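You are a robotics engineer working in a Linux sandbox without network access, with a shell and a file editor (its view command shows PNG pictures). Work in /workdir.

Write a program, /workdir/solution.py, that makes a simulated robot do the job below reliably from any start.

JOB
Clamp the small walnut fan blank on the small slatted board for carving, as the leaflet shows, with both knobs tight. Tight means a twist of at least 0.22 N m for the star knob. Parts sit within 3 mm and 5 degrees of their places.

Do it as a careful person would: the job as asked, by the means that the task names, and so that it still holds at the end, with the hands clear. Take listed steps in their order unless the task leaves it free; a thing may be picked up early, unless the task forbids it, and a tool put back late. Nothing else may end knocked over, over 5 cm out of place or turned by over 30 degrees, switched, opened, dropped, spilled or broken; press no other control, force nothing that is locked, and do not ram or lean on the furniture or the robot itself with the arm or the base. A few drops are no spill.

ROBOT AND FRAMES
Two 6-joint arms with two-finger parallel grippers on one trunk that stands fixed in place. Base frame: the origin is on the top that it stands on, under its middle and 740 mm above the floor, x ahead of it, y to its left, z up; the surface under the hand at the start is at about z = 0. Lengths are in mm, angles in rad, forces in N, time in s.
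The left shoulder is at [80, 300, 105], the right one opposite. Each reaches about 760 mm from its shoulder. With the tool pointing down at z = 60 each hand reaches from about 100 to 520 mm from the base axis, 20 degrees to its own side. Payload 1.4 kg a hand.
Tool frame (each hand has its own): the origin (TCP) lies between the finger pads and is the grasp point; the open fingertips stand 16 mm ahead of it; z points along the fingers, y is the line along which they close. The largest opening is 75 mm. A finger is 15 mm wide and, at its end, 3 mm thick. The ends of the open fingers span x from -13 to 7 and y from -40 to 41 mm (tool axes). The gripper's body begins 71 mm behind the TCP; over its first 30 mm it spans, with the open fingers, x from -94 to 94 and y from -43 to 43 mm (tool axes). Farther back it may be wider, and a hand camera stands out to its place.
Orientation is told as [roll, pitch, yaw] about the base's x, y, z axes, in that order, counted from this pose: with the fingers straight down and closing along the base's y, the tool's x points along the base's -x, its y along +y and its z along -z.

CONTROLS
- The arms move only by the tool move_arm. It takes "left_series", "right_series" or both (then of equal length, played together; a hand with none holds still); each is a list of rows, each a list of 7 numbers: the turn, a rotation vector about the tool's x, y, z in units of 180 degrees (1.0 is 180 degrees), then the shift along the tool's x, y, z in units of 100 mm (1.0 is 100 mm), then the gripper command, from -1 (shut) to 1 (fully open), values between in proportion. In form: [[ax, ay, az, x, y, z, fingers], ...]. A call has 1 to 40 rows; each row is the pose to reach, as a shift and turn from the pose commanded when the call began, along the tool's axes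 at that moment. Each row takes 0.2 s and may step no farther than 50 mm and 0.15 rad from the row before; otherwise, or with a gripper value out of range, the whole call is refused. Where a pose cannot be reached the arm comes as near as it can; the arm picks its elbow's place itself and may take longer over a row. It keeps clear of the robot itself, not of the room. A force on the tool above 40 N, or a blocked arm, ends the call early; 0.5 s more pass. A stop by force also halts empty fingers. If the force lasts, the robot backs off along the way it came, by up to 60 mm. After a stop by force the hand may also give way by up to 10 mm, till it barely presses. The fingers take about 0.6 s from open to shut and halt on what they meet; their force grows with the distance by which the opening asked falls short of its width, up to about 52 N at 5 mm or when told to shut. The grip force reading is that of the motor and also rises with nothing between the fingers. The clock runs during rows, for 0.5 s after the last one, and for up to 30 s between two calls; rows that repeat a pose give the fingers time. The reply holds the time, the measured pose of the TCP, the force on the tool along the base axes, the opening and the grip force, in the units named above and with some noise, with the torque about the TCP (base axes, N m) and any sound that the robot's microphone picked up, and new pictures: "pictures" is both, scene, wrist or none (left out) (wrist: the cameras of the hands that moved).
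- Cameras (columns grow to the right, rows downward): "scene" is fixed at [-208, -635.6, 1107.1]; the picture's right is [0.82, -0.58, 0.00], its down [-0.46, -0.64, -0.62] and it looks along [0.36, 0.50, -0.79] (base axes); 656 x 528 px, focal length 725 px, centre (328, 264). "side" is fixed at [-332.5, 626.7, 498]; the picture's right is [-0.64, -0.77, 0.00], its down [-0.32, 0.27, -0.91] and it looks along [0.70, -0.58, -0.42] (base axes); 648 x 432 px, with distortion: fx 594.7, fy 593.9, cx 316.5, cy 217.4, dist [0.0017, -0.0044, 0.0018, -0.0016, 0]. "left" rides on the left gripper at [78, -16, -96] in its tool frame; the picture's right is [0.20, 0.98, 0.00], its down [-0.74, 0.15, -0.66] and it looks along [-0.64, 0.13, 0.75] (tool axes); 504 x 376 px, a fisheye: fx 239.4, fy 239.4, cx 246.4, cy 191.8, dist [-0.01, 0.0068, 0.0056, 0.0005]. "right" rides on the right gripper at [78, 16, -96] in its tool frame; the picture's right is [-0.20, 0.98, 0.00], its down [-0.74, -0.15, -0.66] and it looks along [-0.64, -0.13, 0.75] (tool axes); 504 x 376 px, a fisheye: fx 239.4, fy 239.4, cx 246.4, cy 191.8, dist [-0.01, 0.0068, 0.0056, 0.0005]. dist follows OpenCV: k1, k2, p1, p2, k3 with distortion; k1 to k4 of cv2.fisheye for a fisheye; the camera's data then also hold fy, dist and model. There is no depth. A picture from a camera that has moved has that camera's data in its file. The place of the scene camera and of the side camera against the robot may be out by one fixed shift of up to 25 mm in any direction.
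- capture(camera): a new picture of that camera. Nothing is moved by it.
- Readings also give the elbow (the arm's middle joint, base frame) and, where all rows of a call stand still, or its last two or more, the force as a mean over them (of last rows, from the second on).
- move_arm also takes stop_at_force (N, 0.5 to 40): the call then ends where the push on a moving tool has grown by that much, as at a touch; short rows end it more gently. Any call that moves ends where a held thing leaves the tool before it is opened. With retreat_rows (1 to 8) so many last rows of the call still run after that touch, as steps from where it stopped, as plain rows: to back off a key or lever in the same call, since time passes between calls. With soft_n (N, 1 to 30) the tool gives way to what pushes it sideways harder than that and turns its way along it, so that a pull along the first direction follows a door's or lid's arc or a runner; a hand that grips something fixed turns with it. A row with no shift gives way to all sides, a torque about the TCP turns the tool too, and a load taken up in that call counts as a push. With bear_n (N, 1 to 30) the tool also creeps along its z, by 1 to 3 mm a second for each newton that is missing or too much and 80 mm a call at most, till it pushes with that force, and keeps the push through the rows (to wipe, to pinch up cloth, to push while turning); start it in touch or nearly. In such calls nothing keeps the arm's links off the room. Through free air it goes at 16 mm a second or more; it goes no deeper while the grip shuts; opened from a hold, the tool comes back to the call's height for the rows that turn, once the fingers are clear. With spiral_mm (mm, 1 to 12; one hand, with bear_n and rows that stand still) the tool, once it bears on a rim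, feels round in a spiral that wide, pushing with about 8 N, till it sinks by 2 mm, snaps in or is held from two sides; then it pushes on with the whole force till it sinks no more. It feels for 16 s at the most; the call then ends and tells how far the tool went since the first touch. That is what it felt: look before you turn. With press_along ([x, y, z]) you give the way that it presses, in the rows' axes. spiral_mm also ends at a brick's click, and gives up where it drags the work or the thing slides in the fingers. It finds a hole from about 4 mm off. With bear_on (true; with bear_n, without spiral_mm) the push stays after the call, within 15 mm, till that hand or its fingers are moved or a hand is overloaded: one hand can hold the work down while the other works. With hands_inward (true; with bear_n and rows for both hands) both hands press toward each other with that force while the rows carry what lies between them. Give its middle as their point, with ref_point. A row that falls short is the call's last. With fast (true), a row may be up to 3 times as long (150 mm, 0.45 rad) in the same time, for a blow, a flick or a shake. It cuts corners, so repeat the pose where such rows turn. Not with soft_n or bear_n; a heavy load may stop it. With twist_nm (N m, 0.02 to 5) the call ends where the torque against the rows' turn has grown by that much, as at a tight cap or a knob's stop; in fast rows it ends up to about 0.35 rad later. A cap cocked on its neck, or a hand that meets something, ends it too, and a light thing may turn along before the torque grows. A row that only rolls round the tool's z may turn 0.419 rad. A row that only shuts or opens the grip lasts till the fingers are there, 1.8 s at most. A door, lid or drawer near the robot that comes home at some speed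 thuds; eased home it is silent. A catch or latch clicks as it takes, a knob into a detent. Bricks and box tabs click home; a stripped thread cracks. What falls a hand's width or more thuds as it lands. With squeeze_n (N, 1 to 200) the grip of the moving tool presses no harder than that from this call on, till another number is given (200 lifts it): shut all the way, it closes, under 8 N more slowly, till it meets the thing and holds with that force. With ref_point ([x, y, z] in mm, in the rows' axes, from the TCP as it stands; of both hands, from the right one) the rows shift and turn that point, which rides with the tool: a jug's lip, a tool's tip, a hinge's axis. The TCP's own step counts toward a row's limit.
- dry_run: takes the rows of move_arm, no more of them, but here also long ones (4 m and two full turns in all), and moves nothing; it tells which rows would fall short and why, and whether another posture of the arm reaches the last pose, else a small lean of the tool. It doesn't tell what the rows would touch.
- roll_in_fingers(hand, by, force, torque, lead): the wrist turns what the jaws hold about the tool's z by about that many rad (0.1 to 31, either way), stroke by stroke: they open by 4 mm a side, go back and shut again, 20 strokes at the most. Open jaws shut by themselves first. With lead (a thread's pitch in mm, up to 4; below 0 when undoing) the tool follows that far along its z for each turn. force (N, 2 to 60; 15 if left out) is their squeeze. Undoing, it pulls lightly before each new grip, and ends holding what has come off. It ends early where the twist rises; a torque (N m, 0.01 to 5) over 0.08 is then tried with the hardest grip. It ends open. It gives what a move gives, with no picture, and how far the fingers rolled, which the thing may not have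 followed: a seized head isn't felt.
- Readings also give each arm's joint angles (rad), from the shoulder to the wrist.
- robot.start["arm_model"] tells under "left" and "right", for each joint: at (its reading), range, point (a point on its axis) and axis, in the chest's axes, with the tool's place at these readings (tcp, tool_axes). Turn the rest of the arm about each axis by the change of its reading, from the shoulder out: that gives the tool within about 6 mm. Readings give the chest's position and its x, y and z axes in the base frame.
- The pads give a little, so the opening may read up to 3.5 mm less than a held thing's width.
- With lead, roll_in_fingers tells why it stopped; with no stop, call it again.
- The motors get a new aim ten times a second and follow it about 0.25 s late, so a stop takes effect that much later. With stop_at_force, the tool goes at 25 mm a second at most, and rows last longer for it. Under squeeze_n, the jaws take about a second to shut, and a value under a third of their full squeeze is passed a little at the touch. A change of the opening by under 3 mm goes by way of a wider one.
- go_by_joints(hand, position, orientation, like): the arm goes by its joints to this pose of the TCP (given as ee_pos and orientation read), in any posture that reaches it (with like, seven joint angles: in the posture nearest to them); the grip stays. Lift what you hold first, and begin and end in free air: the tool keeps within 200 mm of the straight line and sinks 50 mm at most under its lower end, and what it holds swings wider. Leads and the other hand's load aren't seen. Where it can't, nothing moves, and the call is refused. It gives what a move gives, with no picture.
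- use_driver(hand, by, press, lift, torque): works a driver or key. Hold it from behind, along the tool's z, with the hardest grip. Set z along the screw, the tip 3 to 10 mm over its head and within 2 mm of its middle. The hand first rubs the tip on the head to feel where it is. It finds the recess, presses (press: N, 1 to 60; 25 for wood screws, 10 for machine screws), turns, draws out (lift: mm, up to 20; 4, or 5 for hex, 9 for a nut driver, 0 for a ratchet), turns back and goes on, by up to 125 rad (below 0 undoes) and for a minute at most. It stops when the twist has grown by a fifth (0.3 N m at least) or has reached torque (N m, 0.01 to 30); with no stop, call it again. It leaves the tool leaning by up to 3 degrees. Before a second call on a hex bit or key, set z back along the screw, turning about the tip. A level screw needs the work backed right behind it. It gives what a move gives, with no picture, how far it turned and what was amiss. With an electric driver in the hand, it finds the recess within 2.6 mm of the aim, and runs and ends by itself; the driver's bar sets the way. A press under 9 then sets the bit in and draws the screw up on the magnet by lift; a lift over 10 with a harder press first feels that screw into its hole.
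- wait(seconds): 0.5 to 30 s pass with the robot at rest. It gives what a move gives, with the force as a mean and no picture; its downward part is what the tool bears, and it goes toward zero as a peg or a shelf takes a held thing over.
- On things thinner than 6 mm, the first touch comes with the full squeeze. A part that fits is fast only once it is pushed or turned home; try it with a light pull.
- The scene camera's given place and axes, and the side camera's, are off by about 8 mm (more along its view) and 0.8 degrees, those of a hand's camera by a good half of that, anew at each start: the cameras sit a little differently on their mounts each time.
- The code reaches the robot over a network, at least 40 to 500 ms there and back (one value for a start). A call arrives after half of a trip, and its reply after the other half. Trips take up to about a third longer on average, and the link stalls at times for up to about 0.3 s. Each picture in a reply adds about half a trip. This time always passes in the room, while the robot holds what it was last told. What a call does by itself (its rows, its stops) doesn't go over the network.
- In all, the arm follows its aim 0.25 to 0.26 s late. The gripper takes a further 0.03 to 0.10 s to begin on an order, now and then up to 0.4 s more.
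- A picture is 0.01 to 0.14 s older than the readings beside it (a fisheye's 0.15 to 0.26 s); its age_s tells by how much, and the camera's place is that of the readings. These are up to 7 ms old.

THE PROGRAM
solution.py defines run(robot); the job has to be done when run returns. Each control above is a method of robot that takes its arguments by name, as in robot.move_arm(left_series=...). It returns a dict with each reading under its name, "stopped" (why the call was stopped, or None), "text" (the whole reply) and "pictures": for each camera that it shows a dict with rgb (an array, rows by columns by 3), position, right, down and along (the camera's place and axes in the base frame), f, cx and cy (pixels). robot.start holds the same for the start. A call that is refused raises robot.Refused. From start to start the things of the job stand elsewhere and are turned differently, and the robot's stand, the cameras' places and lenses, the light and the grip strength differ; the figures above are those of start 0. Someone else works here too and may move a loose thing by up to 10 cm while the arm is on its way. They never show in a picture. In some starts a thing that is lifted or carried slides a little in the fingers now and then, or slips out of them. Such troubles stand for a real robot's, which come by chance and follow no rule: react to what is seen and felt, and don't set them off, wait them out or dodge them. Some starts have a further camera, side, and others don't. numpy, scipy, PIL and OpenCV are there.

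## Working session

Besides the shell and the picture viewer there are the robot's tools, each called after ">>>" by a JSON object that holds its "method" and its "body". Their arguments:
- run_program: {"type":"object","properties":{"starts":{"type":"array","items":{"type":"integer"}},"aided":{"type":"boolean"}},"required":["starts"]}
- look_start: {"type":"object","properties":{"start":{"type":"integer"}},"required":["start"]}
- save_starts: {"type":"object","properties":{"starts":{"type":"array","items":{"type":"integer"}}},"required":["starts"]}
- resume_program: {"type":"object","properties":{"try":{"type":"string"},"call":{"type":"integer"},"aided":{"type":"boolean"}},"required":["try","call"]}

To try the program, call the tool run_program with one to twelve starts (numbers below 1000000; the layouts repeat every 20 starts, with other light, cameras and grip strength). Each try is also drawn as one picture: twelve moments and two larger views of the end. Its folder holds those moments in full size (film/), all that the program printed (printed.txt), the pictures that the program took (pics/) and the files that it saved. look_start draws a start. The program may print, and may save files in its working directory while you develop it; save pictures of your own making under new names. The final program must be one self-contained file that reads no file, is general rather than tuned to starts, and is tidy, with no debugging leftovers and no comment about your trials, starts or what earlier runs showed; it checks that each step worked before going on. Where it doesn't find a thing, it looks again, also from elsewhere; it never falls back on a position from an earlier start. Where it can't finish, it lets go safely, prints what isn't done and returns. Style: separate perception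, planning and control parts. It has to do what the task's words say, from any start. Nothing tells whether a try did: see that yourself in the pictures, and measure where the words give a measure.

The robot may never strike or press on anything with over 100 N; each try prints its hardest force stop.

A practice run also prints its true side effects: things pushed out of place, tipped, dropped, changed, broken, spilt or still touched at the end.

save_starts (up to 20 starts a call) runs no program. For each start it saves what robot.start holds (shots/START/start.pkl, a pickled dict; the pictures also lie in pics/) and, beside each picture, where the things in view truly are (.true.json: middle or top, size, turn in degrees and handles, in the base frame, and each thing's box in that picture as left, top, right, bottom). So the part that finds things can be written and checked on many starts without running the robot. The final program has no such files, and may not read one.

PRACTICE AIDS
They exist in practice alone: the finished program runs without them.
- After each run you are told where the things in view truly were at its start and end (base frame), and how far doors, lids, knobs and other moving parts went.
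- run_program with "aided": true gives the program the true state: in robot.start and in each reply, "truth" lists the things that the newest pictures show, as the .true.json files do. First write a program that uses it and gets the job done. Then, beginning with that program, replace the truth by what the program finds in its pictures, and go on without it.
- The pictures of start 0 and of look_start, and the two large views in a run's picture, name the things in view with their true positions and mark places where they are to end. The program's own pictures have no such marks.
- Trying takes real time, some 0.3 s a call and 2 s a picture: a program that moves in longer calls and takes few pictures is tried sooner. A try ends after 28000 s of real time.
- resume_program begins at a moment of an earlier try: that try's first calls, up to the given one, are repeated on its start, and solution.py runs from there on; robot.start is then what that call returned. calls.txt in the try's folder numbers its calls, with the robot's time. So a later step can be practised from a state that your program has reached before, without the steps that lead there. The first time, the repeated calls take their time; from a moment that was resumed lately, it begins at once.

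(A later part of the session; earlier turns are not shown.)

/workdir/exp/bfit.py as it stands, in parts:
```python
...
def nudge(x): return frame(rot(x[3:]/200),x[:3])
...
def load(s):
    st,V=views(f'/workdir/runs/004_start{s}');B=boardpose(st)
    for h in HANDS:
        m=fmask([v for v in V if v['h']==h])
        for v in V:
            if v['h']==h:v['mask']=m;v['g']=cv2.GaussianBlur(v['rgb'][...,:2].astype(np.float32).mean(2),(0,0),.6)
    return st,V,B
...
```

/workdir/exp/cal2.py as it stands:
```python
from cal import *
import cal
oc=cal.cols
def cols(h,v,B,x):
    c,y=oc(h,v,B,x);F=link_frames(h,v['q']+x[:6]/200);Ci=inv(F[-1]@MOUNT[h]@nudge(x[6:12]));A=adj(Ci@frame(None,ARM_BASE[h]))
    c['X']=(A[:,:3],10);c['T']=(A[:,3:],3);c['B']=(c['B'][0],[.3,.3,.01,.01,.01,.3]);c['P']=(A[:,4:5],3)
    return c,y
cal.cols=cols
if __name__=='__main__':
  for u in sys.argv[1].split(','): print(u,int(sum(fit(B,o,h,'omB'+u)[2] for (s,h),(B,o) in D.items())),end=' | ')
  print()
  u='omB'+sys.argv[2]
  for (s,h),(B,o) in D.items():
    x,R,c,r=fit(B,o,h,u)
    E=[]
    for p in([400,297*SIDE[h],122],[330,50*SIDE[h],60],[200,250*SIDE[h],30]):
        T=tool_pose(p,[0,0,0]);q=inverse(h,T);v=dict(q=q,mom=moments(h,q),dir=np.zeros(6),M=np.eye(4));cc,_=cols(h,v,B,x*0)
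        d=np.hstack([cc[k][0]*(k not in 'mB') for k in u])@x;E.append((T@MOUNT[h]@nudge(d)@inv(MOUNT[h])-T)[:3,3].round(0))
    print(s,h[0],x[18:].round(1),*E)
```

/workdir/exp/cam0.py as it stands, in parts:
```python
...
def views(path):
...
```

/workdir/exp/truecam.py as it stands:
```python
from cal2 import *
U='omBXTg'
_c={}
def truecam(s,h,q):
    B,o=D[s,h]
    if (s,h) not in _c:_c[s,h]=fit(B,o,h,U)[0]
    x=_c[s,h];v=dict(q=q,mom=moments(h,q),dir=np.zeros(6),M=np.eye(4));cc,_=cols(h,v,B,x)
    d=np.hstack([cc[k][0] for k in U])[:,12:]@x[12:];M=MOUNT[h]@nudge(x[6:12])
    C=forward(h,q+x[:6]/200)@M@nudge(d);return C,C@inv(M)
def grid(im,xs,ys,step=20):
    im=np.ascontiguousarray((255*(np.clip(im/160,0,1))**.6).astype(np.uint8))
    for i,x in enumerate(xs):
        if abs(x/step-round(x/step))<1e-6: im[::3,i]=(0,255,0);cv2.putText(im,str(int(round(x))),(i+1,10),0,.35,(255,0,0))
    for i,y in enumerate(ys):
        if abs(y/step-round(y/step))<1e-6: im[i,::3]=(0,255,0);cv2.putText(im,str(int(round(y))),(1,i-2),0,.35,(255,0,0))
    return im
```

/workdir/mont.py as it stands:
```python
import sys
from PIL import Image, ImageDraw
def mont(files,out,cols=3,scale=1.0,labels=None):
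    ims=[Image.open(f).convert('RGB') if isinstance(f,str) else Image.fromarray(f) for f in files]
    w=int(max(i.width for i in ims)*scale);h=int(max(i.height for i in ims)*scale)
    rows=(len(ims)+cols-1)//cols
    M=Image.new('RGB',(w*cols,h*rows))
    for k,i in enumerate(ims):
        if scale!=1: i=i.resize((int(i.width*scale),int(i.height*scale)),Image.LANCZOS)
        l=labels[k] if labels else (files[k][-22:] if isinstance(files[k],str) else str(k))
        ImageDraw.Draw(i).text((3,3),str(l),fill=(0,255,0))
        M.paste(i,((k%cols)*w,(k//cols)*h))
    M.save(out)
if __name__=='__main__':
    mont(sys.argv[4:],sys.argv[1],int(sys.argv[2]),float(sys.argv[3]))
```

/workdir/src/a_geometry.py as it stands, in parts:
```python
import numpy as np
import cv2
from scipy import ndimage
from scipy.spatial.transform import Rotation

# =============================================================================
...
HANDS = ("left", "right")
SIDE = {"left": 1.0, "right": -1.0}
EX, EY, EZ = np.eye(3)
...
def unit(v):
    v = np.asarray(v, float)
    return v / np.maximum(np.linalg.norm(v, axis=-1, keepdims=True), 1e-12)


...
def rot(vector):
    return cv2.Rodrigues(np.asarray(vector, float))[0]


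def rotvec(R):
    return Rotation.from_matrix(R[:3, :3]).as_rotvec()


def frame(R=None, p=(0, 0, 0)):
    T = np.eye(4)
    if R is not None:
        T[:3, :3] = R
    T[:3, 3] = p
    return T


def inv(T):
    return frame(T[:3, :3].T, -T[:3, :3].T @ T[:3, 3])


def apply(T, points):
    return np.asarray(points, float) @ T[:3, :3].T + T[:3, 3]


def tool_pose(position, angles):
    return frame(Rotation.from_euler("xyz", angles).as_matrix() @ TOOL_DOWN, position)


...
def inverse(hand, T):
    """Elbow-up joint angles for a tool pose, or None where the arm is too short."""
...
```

```bash
cd /workdir; export OMP_NUM_THREADS=1 OPENBLAS_NUM_THREADS=1
python3 - <<'E'
s=open('src/a_geometry.py').read()
s=s.replace('''import numpy as np
import cv2
from scipy import ndimage
from scipy.spatial.transform import Rotation
''','''import itertools
from dataclasses import dataclass
from functools import cached_property

import cv2
import numpy as np
from scipy import ndimage
from scipy.spatial import ConvexHull
from scipy.spatial.transform import Rotation
''')
s=s.replace('''def tool_pose(position''','''def flat_pose(x, y, yaw, z=0.0):
    return frame(rot(EZ * yaw), (x, y, z))


def yaw_of(T):
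    return np.arctan2(T[1, 0], T[0, 0])


def shifted(T, shift):
    return frame(T[:3, :3], T[:3, 3] + shift)


def angle_between(a, b):
    return np.arccos(np.clip(unit(a) @ unit(b), -1, 1))


def step_pose(step):
    """The pose for a small step: three shifts, then a rotation vector."""
    return frame(rot(step[3:6]), step[:3])


def pose_step(T):
    return np.r_[T[:3, 3], rotvec(T)]


def carry_step(T):
    """The matrix that carries a small step from the frame T into its parent."""
    R = T[:3, :3]
    return np.block([[R, np.cross(T[:3, 3], R.T).T], [np.zeros((3, 3)), R]])


def tool_pose(position''')
open('src/a_geometry.py','w').write(s)
E
cat > src/b_models.py <<'E'
from a_geometry import *

# =============================================================================
# Models: the colours and shapes of the things and of the gripper
# =============================================================================

# Bounds of log(R/G), log(B/G) and log brightness, all against the bench top.
MATERIALS = {
    "wood": ((-0.085, 0.12), (-0.17, 0.10), (-1.2, 0.9)),
    "board": ((-0.20, -0.04), (0.13, 0.32), (-2.5, -0.15)),
    "brass": ((-0.10, 0.06), (-0.45, -0.12), (-0.9, 0.9)),
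    "walnut": ((-0.02, 0.16), (0.085, 0.25), (-1.9, 0.0)),
    "purple": ((-0.11, 0.25), (0.36, 1.10), (-2.3, 0.3)),
    "amber": ((0.03, 0.40), (-1.80, -0.40), (-1.4, 0.9)),
    "felt": ((-0.33, -0.19), (0.23, 0.38), (-1.2, 0.4)),
    "paper": ((-0.19, -0.08), (0.15, 0.30), (-0.2, 0.9)),
    "green cloth": ((-0.55, -0.25), (0.02, 0.22), (-2.2, 0.1)),
    "blue cloth": ((-0.80, -0.35), (0.39, 0.80), (-1.8, 0.5)),
    "yellow cloth": ((-0.08, 0.03), (-1.00, -0.20), (-1.0, 0.9)),
}
MATERIAL_NAMES = list(MATERIALS)
MATERIAL_BOUNDS = np.array(list(MATERIALS.values()), np.float32)
SMOOTH, CREASE, PAINTED, GROOVE = range(4)


class Solid:
    """A convex body."""

    def __init__(self, vertices):
        vertices = np.asarray(vertices, float).reshape(-1, 3)
        hull = ConvexHull(vertices)
        self.vertices = vertices[hull.vertices]
        self.planes = np.unique(hull.equations.round(4), axis=0)
        self.centre = (self.vertices.min(0) + self.vertices.max(0)) / 2
        self.radius = np.linalg.norm(self.vertices - self.centre, axis=1).max()

    def distance(self, points):
        """Signed distance; it errs on the short side off edges and corners."""
        return (points @ self.planes[:, :3].T + self.planes[:, 3]).max(-1)

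    def hides(self, eye, points, margin):
        """Which sight lines pass through the body when it is grown by margin."""
        a = self.planes[:, :3] @ eye + self.planes[:, 3] - margin
        b = points @ self.planes[:, :3].T + self.planes[:, 3] - margin
        crossing = a / np.where(np.abs(a - b) < 1e-9, 1e-9, a - b)
        enter = np.where(a > 0, np.where(b < 0, crossing, 2.0), 0.0).max(1)
        leave = np.where((a <= 0) & (b > 0), crossing, 1.0).min(1)
        return enter < leave


def circle(radius, count=24, centre=(0, 0)):
    angles = np.arange(count) * 2 * np.pi / count
    return np.c_[np.cos(angles), np.sin(angles)] * np.reshape(radius, (-1, 1)) + centre


def rectangle(x0, x1, y0, y1):
    return np.array([[x0, y0], [x1, y0], [x1, y1], [x0, y1]], float)


def at_height(outline, z):
    return np.c_[outline, np.full(len(outline), float(z))]


def prism(outline, z0, z1):
    return np.array([at_height(outline, z0), at_height(outline, z1)])


def box(x0, x1, y0, y1, z0, z1):
    return prism(rectangle(x0, x1, y0, y1), z0, z1)


def turned(profile, count=24):
    return np.array([at_height(circle(radius, count), z) for radius, z in profile])


class Shape:
    """A rigid thing: convex solids, and sample points on the edges that a camera may see.

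    A row of edges holds the point, the tangent, the normals of the two faces that meet
    there, the outward (or darker) direction, the kind of edge and the material.
    """

    def __init__(self):
        self.solids = []
        self.edges = np.zeros((0, 17))

    def _add_edge(self, a, b, normals, outward, kind, material, spacing):
        count = max(1, round(np.linalg.norm(b - a) / spacing))
        points = a + (b - a) * ((np.arange(count)[:, None] + 0.5) / count)
        rest = np.r_[unit(b - a), *normals, unit(outward), kind, MATERIAL_NAMES.index(material)]
        self.edges = np.vstack([self.edges, np.c_[points, np.tile(rest, (count, 1))]])

    def add_body(self, rings, material, spacing, pieces=None):
        """A body through anticlockwise rings, lowest first; pieces if it is not convex."""
        ahead = np.roll(rings, -1, axis=1)
        walls = unit(np.cross(ahead[1:] - rings[:-1], rings[1:] - ahead[:-1]))
        cap = np.broadcast_to(unit(np.cross(rings[0], ahead[0]).sum(0)), rings[:1].shape)
        faces = np.concatenate([-cap, walls, cap])
        for k, i in np.ndindex(rings.shape[:2]):
            meetings = [(ahead[k, i], faces[k, i], faces[k + 1, i])]
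            if k + 1 < len(rings):
                meetings.append((rings[k + 1, i], walls[k, i - 1], walls[k, i]))
            for end, one, other in meetings:
                kind = CREASE if one @ other < 0.5 else SMOOTH
                self._add_edge(rings[k, i], end, (one, other), one + other, kind, material, spacing)
        return self.add_solids(*(pieces or [rings]))

    def add_solids(self, *pieces):
        self.solids += [Solid(piece) for piece in pieces]
        return self

    def add_border(self, path, normal, spacing, kind=PAINTED):
        """A line on a face that is darker on its right-hand side."""
        for a, b in zip(path[:-1], path[1:]):
            self._add_edge(a, b, (normal, normal), np.cross(b - a, normal), kind, "wood", spacing)
        return self

    def add_disc(self, centre, radius, up=1, dark=True):
        """The rim of a dark or light disc on a face that looks up or down."""
        ring = at_height(circle(radius * 1.01, 20, centre[:2]), centre[2])
        return self.add_border(np.vstack([ring, ring[:1]])[::-up if dark else up], EZ * up, 10)

    @cached_property
    def vertices(self):
        return np.vstack([solid.vertices for solid in self.solids])

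    @cached_property
    def centre(self):
        return (self.vertices.min(0) + self.vertices.max(0)) / 2

    @cached_property
    def radius(self):
        return np.linalg.norm(self.vertices - self.centre, axis=1).max()

    def distance(self, points):
        return np.min([solid.distance(points) for solid in self.solids], axis=0)

    def hides(self, eye, points, margin):
        return np.any([solid.hides(eye, points, margin) for solid in self.solids], axis=0)

    def edges_seen_from(self, eye):
        """The edge rows in sight, and which of them lie on an outline."""
        sight = unit(eye - self.edges[:, :3])
        one, other = (sight * self.edges[:, 6:9]).sum(1), (sight * self.edges[:, 9:12]).sum(1)
        outline = one * other < 0
        inner = (np.minimum(one, other) > 0.2) & (self.edges[:, 15] != SMOOTH)
        index = np.flatnonzero(outline | inner)
        index = index[~self.hides(eye, self.edges[index, :3] + 0.3 * self.edges[index, 12:15]
                                  + 0.3 * sight[index], -0.05)]
        return self.edges[index], outline[index]


# The board's frame: x along the fence, y from the fence toward the bushes, z from the bench.
BOARD_TOP, FENCE_TOP, STUD_TOP = 26.5, 38.5, 68.5
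FENCE_FACE = -55.0
BUSHES = [np.array([113 * np.sin(a), FENCE_FACE + 113 * np.cos(a)]) for a in np.radians([0, -38, 38])]
STUDS = [np.array([-113.0, -23.0]), np.array([113.0, -23.0])]


def board_shape():
    shape = Shape().add_body(box(-160, 160, -88.5, 88.5, 0, BOARD_TOP - 0.5), "board", 10)
    shape.edges = shape.edges[shape.edges[:, 2] > BOARD_TOP - 1]
    shape.edges[:, 15] = SMOOTH
    shape.add_body(box(-105, 105, FENCE_FACE - 22, FENCE_FACE, BOARD_TOP, FENCE_TOP), "wood", 5)
    for bush in BUSHES:
        shape.add_disc([*bush, BOARD_TOP + 0.3], 12.5, dark=False).add_disc([*bush, BOARD_TOP + 0.3], 6.9)
    for middle in np.arange(-77, 78, 14):
        groove = at_height(rectangle(-148, 148, middle - 3, middle + 3), BOARD_TOP)
        shape.add_border(groove[[1, 0]], EZ, 25, GROOVE).add_border(groove[[3, 2]], EZ, 25, GROOVE)
    return shape.add_solids(*[prism(circle(4.5, 8, stud), BOARD_TOP, STUD_TOP) for stud in STUDS])


def dog_shape(peg=6.75, neck=18.0, head=12.0, top=38.0, bevel=1.0, lead=1.0):
    """Its frame lies at the peg's end, with z toward the head."""
    shape = Shape().add_body(turned([(peg - lead, 0), (peg, lead), (peg, neck + 1)]), "wood", 2.5)
    return shape.add_body(turned([(head, neck), (head, top - bevel), (head - bevel, top)]), "wood", 2.5)


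def clamp_shape(toe=46.0, back=36.0, heel=14.0, bar=12.0, half=11.0, top=34.0, hole=4.6):
    """Its frame lies under the hole at the level of the heel's sole, with x toward the toe."""
    under, front = top - bar, heel - back
    side = [(-back, 0), (front, 0), (front, under), (toe, under), (toe, top), (-back, top)]
    rings = np.array([[(x, y, z) for x, z in side] for y in (half, -half)], float)
    pieces = [box(-back, toe, -half, half, under, top), box(-back, front, -half, half, 0, under + 1)]
    shape = Shape().add_body(rings, "purple", 4, pieces)
    return shape.add_disc([0, 0, top], hole).add_disc([0, 0, under], hole, up=-1)


def knob_shape(hub=10.0, neck=13.0, lobe=18.4, dip=14.8, top=26.0, bevel=1.2, sharp=0.0):
    """Its frame lies in the mouth of the thread, with z toward the star and x through a lobe."""
    angles = np.arange(48) * 2 * np.pi / 48
    star = (lobe + dip) / 2 + (lobe - dip) / 2 * np.cos(6 * angles) + sharp * (np.cos(12 * angles) - 1)
    rings = turned([(star - bevel, neck), (star, neck + bevel), (star, top - bevel), (star - bevel, top)], 48)
    spokes = [rings[:, (np.arange(48) - k + 2) % 24 <= 4] for k in (0, 8, 16)]
    shape = Shape().add_body(rings, "amber", 3, spokes + [rings[:, 4::8]])
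    return shape.add_body(turned([(hub, 0), (hub, neck + 1)]), "amber", 2.5).add_disc([0, 0, 0], 4, up=-1)


def fan_shape(inner=44.0, outer=100.0, top=22.0):
    """Its frame lies on the underside at the centre of the arcs, with y toward their middle."""
    angles = np.linspace(0, np.pi, 49)
    arc = np.c_[np.cos(angles), np.sin(angles)]
    pieces = [prism(np.vstack([arc[k:k + 9:2] * outer, arc[[k, k + 8]] * (inner + 1.6)]), 0, top)
              for k in range(0, 48, 8)]
    return Shape().add_body(prism(np.vstack([arc * outer, arc[::-2] * inner]), 0, top), "walnut", 5, pieces)


TRAY_TOP = 9.0


def tray_shape(half_x, half_y, *blocks):
    shape = Shape().add_body(box(3 - half_x, half_x - 3, 3 - half_y, half_y - 3, TRAY_TOP - 0.1, TRAY_TOP), "felt", 10)
    for block in blocks:
        shape.add_body(block, "wood", 6)
    return shape.add_solids(box(-half_x, half_x, -half_y, half_y, 0, TRAY_TOP - 1))


def finger_pieces(side, opening):
    """A finger in the tool's frame: the tapering blade and the broad root."""
    sections = [(-4, 3, 16.5), (-20, 7, 0), (-40, 16, -20), (-60, 23, -33), (-93, 27, -42), (-93, 28, -60)]
    rings = np.array([at_height(rectangle(back, 7, 0, thick), z) for back, thick, z in sections])
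    rings[..., 1] = side * (rings[..., 1] + opening / 2)
    return [rings[:2], rings[1:4], rings[3:]]


def palm_pieces():
    return [box(-95, 9, -44, 44, -82, -56), prism(circle(30, 8, (-44, 0)), -195, -80)]


CAMERA_MOUNT = {"left": frame(rot([-0.59962, -0.48808, 1.30386]), (78.3, -16.1, -96.0)),
                "right": frame(rot([-0.51495, -0.63255, 1.69009]), (78.3, 16.1, -96.0))}
E
cat > src/c_vision.py <<'E'
from b_models import *

# =============================================================================
# Perception: pictures, and fitting shapes to them
# =============================================================================


def sample(image, pixels):
    """Bilinear samples of an image at an array of (column, row) pairs."""
    flat = np.asarray(pixels, np.float32).reshape(-1, 2)
    padded = np.zeros((-(-max(len(flat), 1) // 1000), 1000, 2), np.float32)
    padded.reshape(-1, 2)[:len(flat)] = flat
    values = cv2.remap(image, padded, None, cv2.INTER_LINEAR).reshape(-1, *image.shape[2:])
    return values[:len(flat)].reshape(*np.shape(pixels)[:-1], *image.shape[2:])


def log_colour(rgb):
    red, green, blue = np.moveaxis(np.log(rgb + 4), -1, 0)
    return np.stack([red - green, blue - green, green], -1)


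def likeness(colour, bounds):
    """From 0 to 1, how well colours lie within a material's bounds."""
    inside = np.minimum(colour - bounds[..., 0], bounds[..., 1] - colour) / np.float32([0.04, 0.05, 0.25])
    return np.clip(inside.min(-1) + 0.5, 0, 1)


def bench_colour(pictures):
    """The colour of the bench top as one camera renders it."""
    colours = np.concatenate([log_colour(cv2.blur(p["rgb"].astype(np.float32), (3, 3))[::4, ::4]).reshape(-1, 3)
                              for p in pictures])
    warmth = colours[:, 0] - colours[:, 1]
    bright = colours[:, 2] > np.percentile(colours[:, 2], 50)
    return np.median(colours[bright & (warmth > 0.25) & (warmth < 0.9)], axis=0)


class View:
    """One picture of a hand's fisheye camera; pose is the best estimate of where it stood."""

    def __init__(self, hand, picture, opening, bench, swing_lag=0.0):
        self.hand, self.picture, self.opening, self.bench, self.swing_lag = hand, picture, opening, bench, swing_lag
        u, _, v = np.linalg.svd(np.c_[picture["right"], picture["down"], picture["along"]])
        self.pose = frame(u @ v, picture["position"])
        self.mount = CAMERA_MOUNT[hand]
        self.joints = inverse(hand, self.pose @ inv(self.mount))
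        self.focal = np.array([picture["f"], picture["fy"]])
        self.middle = np.array([picture["cx"], picture["cy"]])
        self.size = picture["rgb"].shape[:2]

    @property
    def eye(self):
        return self.pose[:3, 3]

    @property
    def tool(self):
        return self.pose @ inv(self.mount)

    def _bend(self, angle):
        return angle * np.polyval([*self.picture["dist"][::-1], 1], angle ** 2)

    def lens(self, points):
        """The pixels of points given in the camera's frame."""
        across = np.maximum(np.hypot(points[..., 0], points[..., 1]), 1e-9)
        scale = self._bend(np.arctan2(across, points[..., 2])) / across
        return self.middle + self.focal * points[..., :2] * scale[..., None]

    def project(self, points):
        return self.lens(apply(inv(self.pose), points))

    def on_level(self, pixels, z):
        """Where the sight lines through pixels meet a level plane."""
        offset = (np.asarray(pixels, float) - self.middle) / self.focal
        table = np.linspace(0, 1.6, 200)
        angle = np.interp(np.linalg.norm(offset, axis=-1, keepdims=True), self._bend(table), table)
        rays = np.concatenate([unit(offset) * np.sin(angle), np.cos(angle)], -1) @ self.pose[:3, :3].T
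        return self.eye + rays * ((z - self.eye[2]) / np.minimum(rays[..., 2:], -0.02))

    @cached_property
    def image(self):
        return cv2.GaussianBlur(self.picture["rgb"].astype(np.float32), (0, 0), 0.7)

    @cached_property
    def colour(self):
        return log_colour(cv2.GaussianBlur(self.image, (0, 0), 0.6)) - np.float32(self.bench)

    def material(self, name):
        return likeness(self.colour, MATERIAL_BOUNDS[MATERIAL_NAMES.index(name)]) * self.free

    @cached_property
    def free(self):
        """1 where the picture shows the room, 0 on the gripper and beyond the lens's rim."""
        mask = np.zeros(self.size, np.uint8)
        cv2.circle(mask, tuple(int(c) for c in self.middle), int(self.focal[0] * 1.07), 1, -1)
        mask[[0, -1]] = mask[:, [0, -1]] = 0
        for piece in finger_pieces(1, self.opening) + finger_pieces(-1, self.opening) + palm_pieces()[:1]:
            corners = apply(inv(self.mount), piece.reshape(-1, 3))
            between = (corners[:, None] + corners[None]).reshape(-1, 3) / 2
            cv2.fillConvexPoly(mask, cv2.convexHull(self.lens(between).astype(np.int32)), 0)
        return cv2.erode(mask, np.ones((7, 7), np.uint8)).astype(np.float32)

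    @cached_property
    def grain(self):
        """The direction of edges as a doubled-angle vector whose length saturates with contrast."""
        bright = np.log(self.image + 15)
        gx, gy = (cv2.Sobel(bright, -1, *order) / 8 for order in ((1, 0), (0, 1)))
        vector = np.dstack([(gx * gx - gy * gy).mean(2), (2 * gx * gy).mean(2)])
        vector /= (gx * gx + gy * gy).mean(2, keepdims=True) + 0.022 ** 2
        return cv2.GaussianBlur(vector, (0, 0), 0.6) * self.free[..., None]

    def place(self, pose, mount):
        self.pose = pose
        if np.abs(mount - self.mount).max() > 0.5:
            vars(self).pop("free", None)
            vars(self).pop("grain", None)
        self.mount = mount


@dataclass
class Trace:
    """The edges of a shape as one view should show them."""
    edges: np.ndarray
    outline: np.ndarray
    pixels: np.ndarray
    normals: np.ndarray

    def __getitem__(self, keep):
        return Trace(self.edges[keep], self.outline[keep], self.pixels[keep], self.normals[keep])


def trace(view, shape, pose):
    local = inv(view.pose) @ pose
    eye = inv(local)[:3, 3]
    edges, outline = shape.edges_seen_from(eye)
    points = edges[:, :3]
    beside = points[outline] + 1.5 * edges[outline, 12:15]
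    outline[outline] = ~shape.hides(eye, eye + 3 * (beside - eye), 0) if shape.radius < 120 else True
    pixels, ahead, outward = view.lens(apply(local, np.array([points, points + 0.2 * edges[:, 3:6],
                                                               points + 0.2 * edges[:, 12:15]])))
    normals = unit(ahead - pixels) @ [[0, 1], [-1, 0]]
    normals *= np.sign((normals * (outward - pixels)).sum(1, keepdims=True))
    return Trace(edges, outline, pixels, normals)


def visible_trace(view, shape, pose, others=(), masked=True):
    """The trace without what the gripper or other (shape, pose) pairs cover."""
    full = trace(view, shape, pose)
    keep = sample(view.free, full.pixels) > 0.9 if masked else np.ones(len(full.pixels), bool)
    for other, other_pose in others:
        keep &= ~other.hides(apply(inv(other_pose), view.eye), apply(inv(other_pose) @ pose, full.edges[:, :3]), 1.5)
    return full[keep], keep.sum() / max(len(keep), 1)


def find_edges(view, line, reach):
    """For each point of a trace, the offset (px) of the likeliest edge across it, and its strength."""
    steps = np.arange(-reach - 2.5, reach + 2.6, 0.5)
    across = line.pixels[:, None] + line.normals[:, None] * steps[:, None]
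    along = line.normals[:, None] @ [[0, 1], [-1, 0]]
    profile = sum(sample(view.image, across + k * along) for k in (-1, 0, 1)) / 3
    drop = (profile[:, 3:-5] - profile[:, 5:-3]) / (np.sqrt(profile.mean((1, 2), keepdims=True) + 15) * 11)
    contrast = np.sqrt((drop ** 2).mean(2))
    own = likeness(sample(view.colour, across), MATERIAL_BOUNDS[line.edges[:, 16].astype(int), None])
    fitting = own[:, :-8] * np.where(line.outline[:, None], 1 - 0.6 * own[:, 8:], own[:, 8:])
    marked = line.edges[:, 15] >= PAINTED
    contrast[marked], fitting[marked] = np.maximum(drop[marked].mean(2), 0), 1
    before, here, after = contrast[:, :-2], contrast[:, 1:-1], contrast[:, 2:]
    nearness = np.exp(-0.5 * (steps[5:-5] / reach) ** 2)
    merit = np.sqrt(here) * (here >= before) * (here > after) * (0.1 + fitting[:, 1:-1]) * nearness
    best = np.arange(len(merit)), merit.argmax(1)
    bend = np.minimum(before[best] - 2 * here[best] + after[best], -1e-9)
    offset = steps[5:-5][best[1]] + 0.25 * np.clip((before[best] - after[best]) / bend, -1, 1)
    strength = np.clip(here[best] / 0.02 - 0.4, 0, 1) * (merit[best] > 0) * np.clip(0.3 + 2 * fitting[:, 1:-1][best], 0, 1)
    return offset, strength


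@dataclass
class Fit:
    pose: np.ndarray
    quality: float
    coverage: float
    support: float
    information: np.ndarray


def fit_shape(shape, pose, views, prior, reaches=(5, 4, 3, 2, 2), others=(), slack=0.8, masked=True):
    """Moves a shape until its edges lie on those in the views.

    prior maps a pose to residuals in units of their spread; slack (px) is how far each
    view as a whole may be out. The information refers to a step in the shape's frame.
    """
    drift = np.zeros(2 * len(views))
    for reach in reaches:
        rows, misses, strengths, coverage = [], [], [], []
        for k, view in enumerate(views):
            line, seen = visible_trace(view, shape, pose, others, masked)
            if reach > 2.5:
                line = line[line.edges[:, 15] != GROOVE]
            local, points = inv(view.pose) @ pose, line.edges[:, :3]
            moved = np.array([points + 0.01 * axis for axis in np.eye(3)]
                             + [points + 1e-4 * np.cross(axis, points) for axis in np.eye(3)])
            slope = ((view.lens(apply(local, moved)) - line.pixels) * line.normals).sum(2).T
            block = np.zeros((len(points), 6 + len(drift)))
            block[:, :6] = slope / np.repeat([0.01, 1e-4], 3)
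            block[:, 6 + 2 * k:8 + 2 * k] = line.normals
            line.pixels = line.pixels + drift[2 * k:2 * k + 2]
            offset, strength = find_edges(view, line, reach)
            trust = np.where(line.outline | (line.edges[:, 15] == PAINTED), 1.0, 0.4)
            rows.append(block)
            misses.append(offset)
            strengths.append(np.c_[strength, trust])
            coverage.append(seen)
        A, miss, (strength, trust) = np.vstack(rows), np.concatenate(misses), np.vstack(strengths).T
        base = prior(pose)
        P = np.zeros((len(base) + len(drift), A.shape[1]))
        P[:len(base), :6] = np.array([prior(pose @ step_pose(1e-4 * axis)) - base for axis in np.eye(6)]).T / 1e-4
        P[len(base):, 6:] = np.eye(len(drift)) / slack
        pull = P.T @ np.r_[base, drift / slack]
        step = np.zeros(A.shape[1])
        for scale in (0.6 * reach, 0.35 * reach, 0.22 * reach):
            weight = strength * trust / (1 + ((A @ step - miss) / scale) ** 2) / max(0.8, scale) ** 2
            normal = A.T @ (A * weight[:, None])
            step = np.linalg.solve(normal + P.T @ P + 1e-6 * np.eye(len(step)), A.T @ (weight * miss) - pull)
        pose, drift = pose @ step_pose(step[:6]), drift + step[6:]
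    support = (strength * trust * np.exp(-0.5 * ((A @ step - miss) / 0.7) ** 2)).sum()
    return Fit(pose, support / max(trust.sum(), 10), max(coverage), support, normal[:6, :6])


def near(pose, spread, about=None):
    """A prior that holds a pose near this one; spread is along the axes of the frame `about`."""
    link = np.eye(4) if about is None else inv(pose) @ about
    home = inv(pose @ link)
    return lambda other: pose_step(home @ other @ link) / spread
E
cat > exp/vis.py <<'E'
import sys,pickle;sys.path[:0]=['/workdir/src','/workdir']
from c_vision import *
from mont import mont
np.set_printoptions(precision=2,suppress=True,linewidth=170)
def overlay(view,items,z=3,half=None,centre=None,gamma=.75):
    im=cv2.resize((255*(view.picture['rgb']/255)**gamma).astype(np.uint8),None,fx=z,fy=z,interpolation=cv2.INTER_CUBIC)
    for shape,pose in items:
        t=trace(view,shape,pose)
        for p,o in zip(t.pixels,t.outline):
            if abs(p).max()<2000:cv2.circle(im,tuple((((p+.5)*z-.5)*16).astype(int)),10 if z>=2 else 4,(255,0,0) if o else (0,255,0),-1,cv2.LINE_8,4)
    if half:
        c=view.project(apply(items[0][1],items[0][0].centre)) if centre is None else np.array(centre)
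        c=np.clip(c,half,[504-half,376-half]);x,y=(c*z).astype(int);h=int(half*z);im=im[y-h:y+h,x-h:x+h]
    return np.ascontiguousarray(im)
def logviews(path):
    L=pickle.load(open(path+'/log.pkl','rb'));out=[];last={};lag={h:0 for h in HANDS}
    for i,(n,k,o) in enumerate(L):
        if 'left_ee_pos' in o:
            m=o
            for h in HANDS:
                s=-SIDE[h]*o[h+'_joint angles'][0]
                if h in last: lag[h]=np.clip(lag[h]+(s-last[h])/.004,-1,1)
                last[h]=s
        if n=='capture' and k['camera'] in HANDS:
            h=k['camera'];v=View(h,o['pictures'][h],m[h+'_gripper_width'],None,lag[h]);v.truth=o.get('truth');v.i=i;v.m=m;out.append(v)
    for h in HANDS:
        P=[v.picture for v in out if v.hand==h][:7]
        if P:b=bench_colour(P)
        for v in out:
            if v.hand==h:v.bench=b
    return L[0][2],out
E
cat > t1.py <<'E'
import sys;sys.path.insert(0,'exp')
from vis import *
st,V=logviews('runs/005_start0')
ims=[]
for v in [v for v in V if v.hand=='left'][-1:]+[V[-1]]:
    v.mount=v.mount@step_pose(np.r_[[-4.6,-1.3,-4.1] if v.hand=='left' else [-1.1,-2.1,-3.5],0,0,0])
    s=Shape()
    for side in(1,-1):
        for p in finger_pieces(side,75): s.add_body(p[::-1,::side],'board',3)
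    s.add_body(palm_pieces()[0],'board',3)
    ims.append(overlay(v,[(s,v.tool)],2.5,gamma=.55)[350:,200:1050])
mont(ims,'v/a.png',2,1)
E
python3 t1.py
```

```text
(no output)
```

View /workdir/v/a.png

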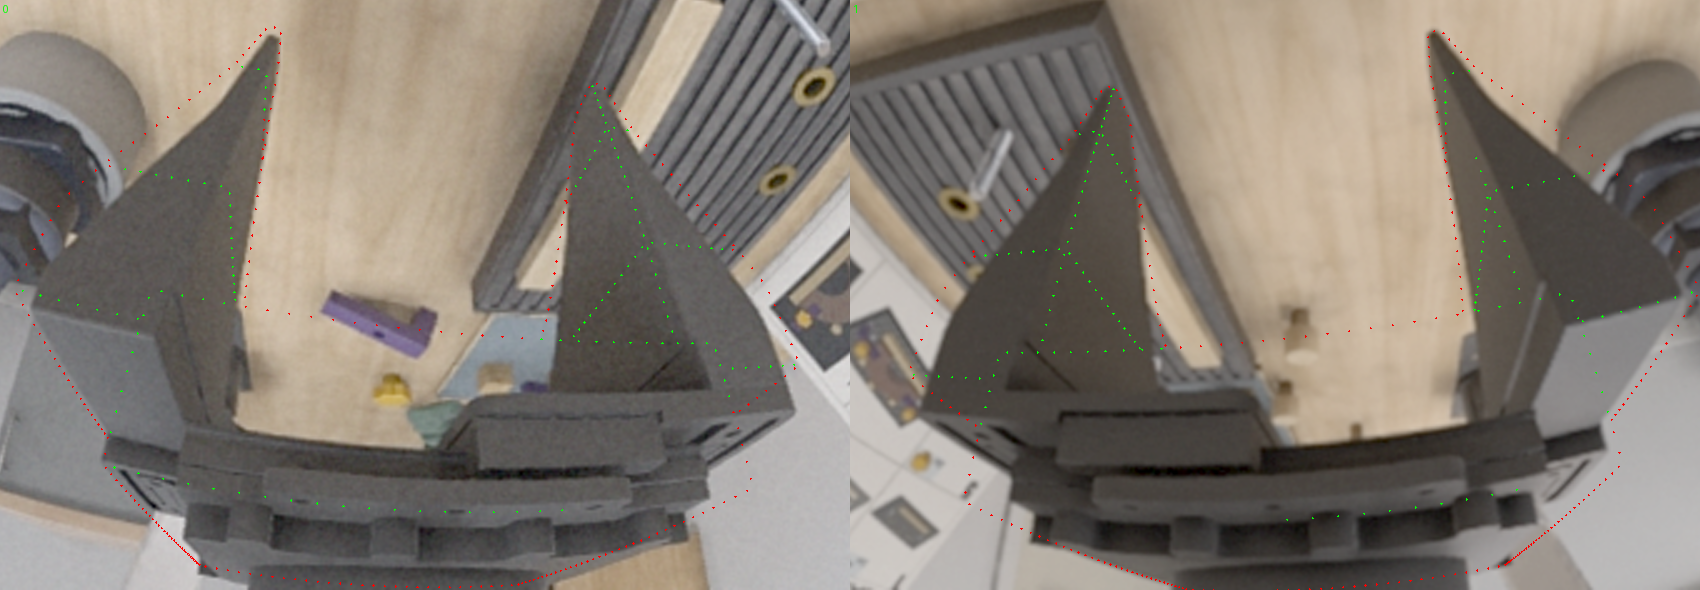

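```bash
cd /workdir; export OMP_NUM_THREADS=1 OPENBLAS_NUM_THREADS=1
cat > t1.py <<'E'
import sys;sys.path.insert(0,'exp')
import truecam as tc
from vis import *
from scipy.optimize import least_squares
Z=np.array([14,8,0,-8,-16,-26,-36.]);ZB=np.array([14,6,-4,-14.])
def shape(x,h):
    s=Shape()
    for k,side in enumerate((-1,1)):
        p=x[k*12:k*12+12];t=p[:7];xb=p[7:11];tip=p[11]
        paths=[(np.c_[np.full(7,6.5),37.5+t,Z],EX),(np.array([[0,37.5+.3,tip],[0,37.5+1.7,tip]]),EX),(np.c_[xb,np.full(4,37.5),ZB][::-1],-EY)]
        m=side*SIDE[h]
        for P,n in paths:
            s.add_border((P*[1,m,1])[::-int(m)],n*[1,m,1],1.5 if len(P)>2 else .25)
    return s.add_solids(box(-1,1,-1,1,500,501))
x=np.tile([2.3,3.5,5.5,8,12,17,22,-5,-13,-23,-33,16.5],2).astype(float)
W=[]
for s in(0,5,8,12,13,18):
    st,V=logviews(f'runs/004_start{s}')
    for h in HANDS:
        P=[v for v in V if v.hand==h][:7];pic=dict(P[0].picture,rgb=np.percentile([v.picture['rgb'] for v in P],70,axis=0))
        v=View(h,pic,75,P[0].bench);v.pose=np.eye(4);tc.truecam(s,h,P[0].joints);v.m0=inv(CAMERA_MOUNT[h]@tc.nudge(tc._c[s,h][6:12]));v.M=v.m0;W.append(v)
for it in range(5):
    A=[];b=[];D=[]
    S={h:shape(x,h) for h in HANDS}
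    for v in W:
        f=fit_shape(S[v.hand],v.M,[v],near(v.m0,[1,1,1,.003,.003,.003]),(5,3,2),slack=.01,masked=False);v.M=f.pose;D.append(np.r_[pose_step(inv(v.m0)@v.M)[:3],f.quality])
        t=trace(v,S[v.hand],v.M);o,w=find_edges(v,t,5 if it<2 else 2);P=t.edges[:,:3];J=np.zeros((len(P),24))
        sl=np.array([((v.lens(apply(v.M,P+.01*a))-t.pixels)*t.normals).sum(1)/.01 for a in np.eye(3)]).T
        for i,p in enumerate(P):
            k=12*int(p[1]*SIDE[v.hand]>0)
            if abs(p[0]-6.5)<1e-6: J[i,k:k+7]=[np.interp(-p[2],-Z,e)*sl[i,1]*np.sign(p[1]) for e in np.eye(7)]
            elif abs(abs(p[1])-37.5)<1e-6: J[i,k+7:k+11]=[np.interp(-p[2],-ZB,e)*sl[i,0] for e in np.eye(4)]
            else: J[i,k+11]=sl[i,2]
        A.append(J*w[:,None]);b.append(o*w)
    A=np.vstack(A);b=np.concatenate(b);x+=least_squares(lambda d:A@d-b,np.zeros(24),loss='cauchy').x
print(x.reshape(2,12).round(1),np.mean(D,0),np.std(D,0),np.median(abs(b)))
mont([overlay(v,[(shape(x,v.hand),v.M)],3,centre=(250,200),half=105)[100:480] for v in W[:2]],'v/a.png',2)
E
python3 t1.py
```

```text
[[-12.4   5.3   7.4   6.8  12.7  16.5  24.8  -5.  -13.  -23.  -33.   15.4]
 [ -9.8   7.9   8.    9.4  12.7  18.3  21.2 -12.6 -21.6 -27.4 -35.1  21.6]] [-0.03  0.    0.03  0.12] [0.64 0.6  0.62 0.06] 0.0
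```

View /workdir/v/a.png

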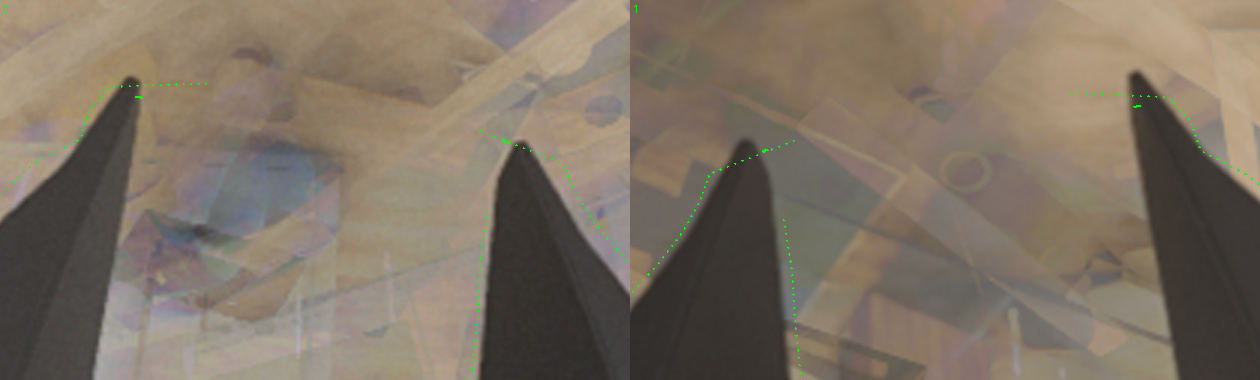

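```bash
cd /workdir; export OMP_NUM_THREADS=1 OPENBLAS_NUM_THREADS=1
sed -i 's/\[::-int(m)\],n\*\[1,m,1\]/[::int(m)],unit([1,0,-1])/; s/\[\[0,37.5+.3,tip\],\[0,37.5+1.7,tip\]\]/[[5,37.5+.7,tip],[5,37.5+1.5,tip]]/' t1.py; python3 t1.py
```

```text
[[  2.9   3.9   5.4   6.6   9.2  13.5  17.6  -6.3 -13.9 -20.4 -25.1  17.4]
 [  3.1   4.1   5.6   6.8   9.4  13.8  17.9  -5.8 -13.2 -21.1 -28.   17.3]] [-0.25  0.02 -0.34  0.98] [0.22 0.25 0.85 0.01] 0.08427787572145462
```

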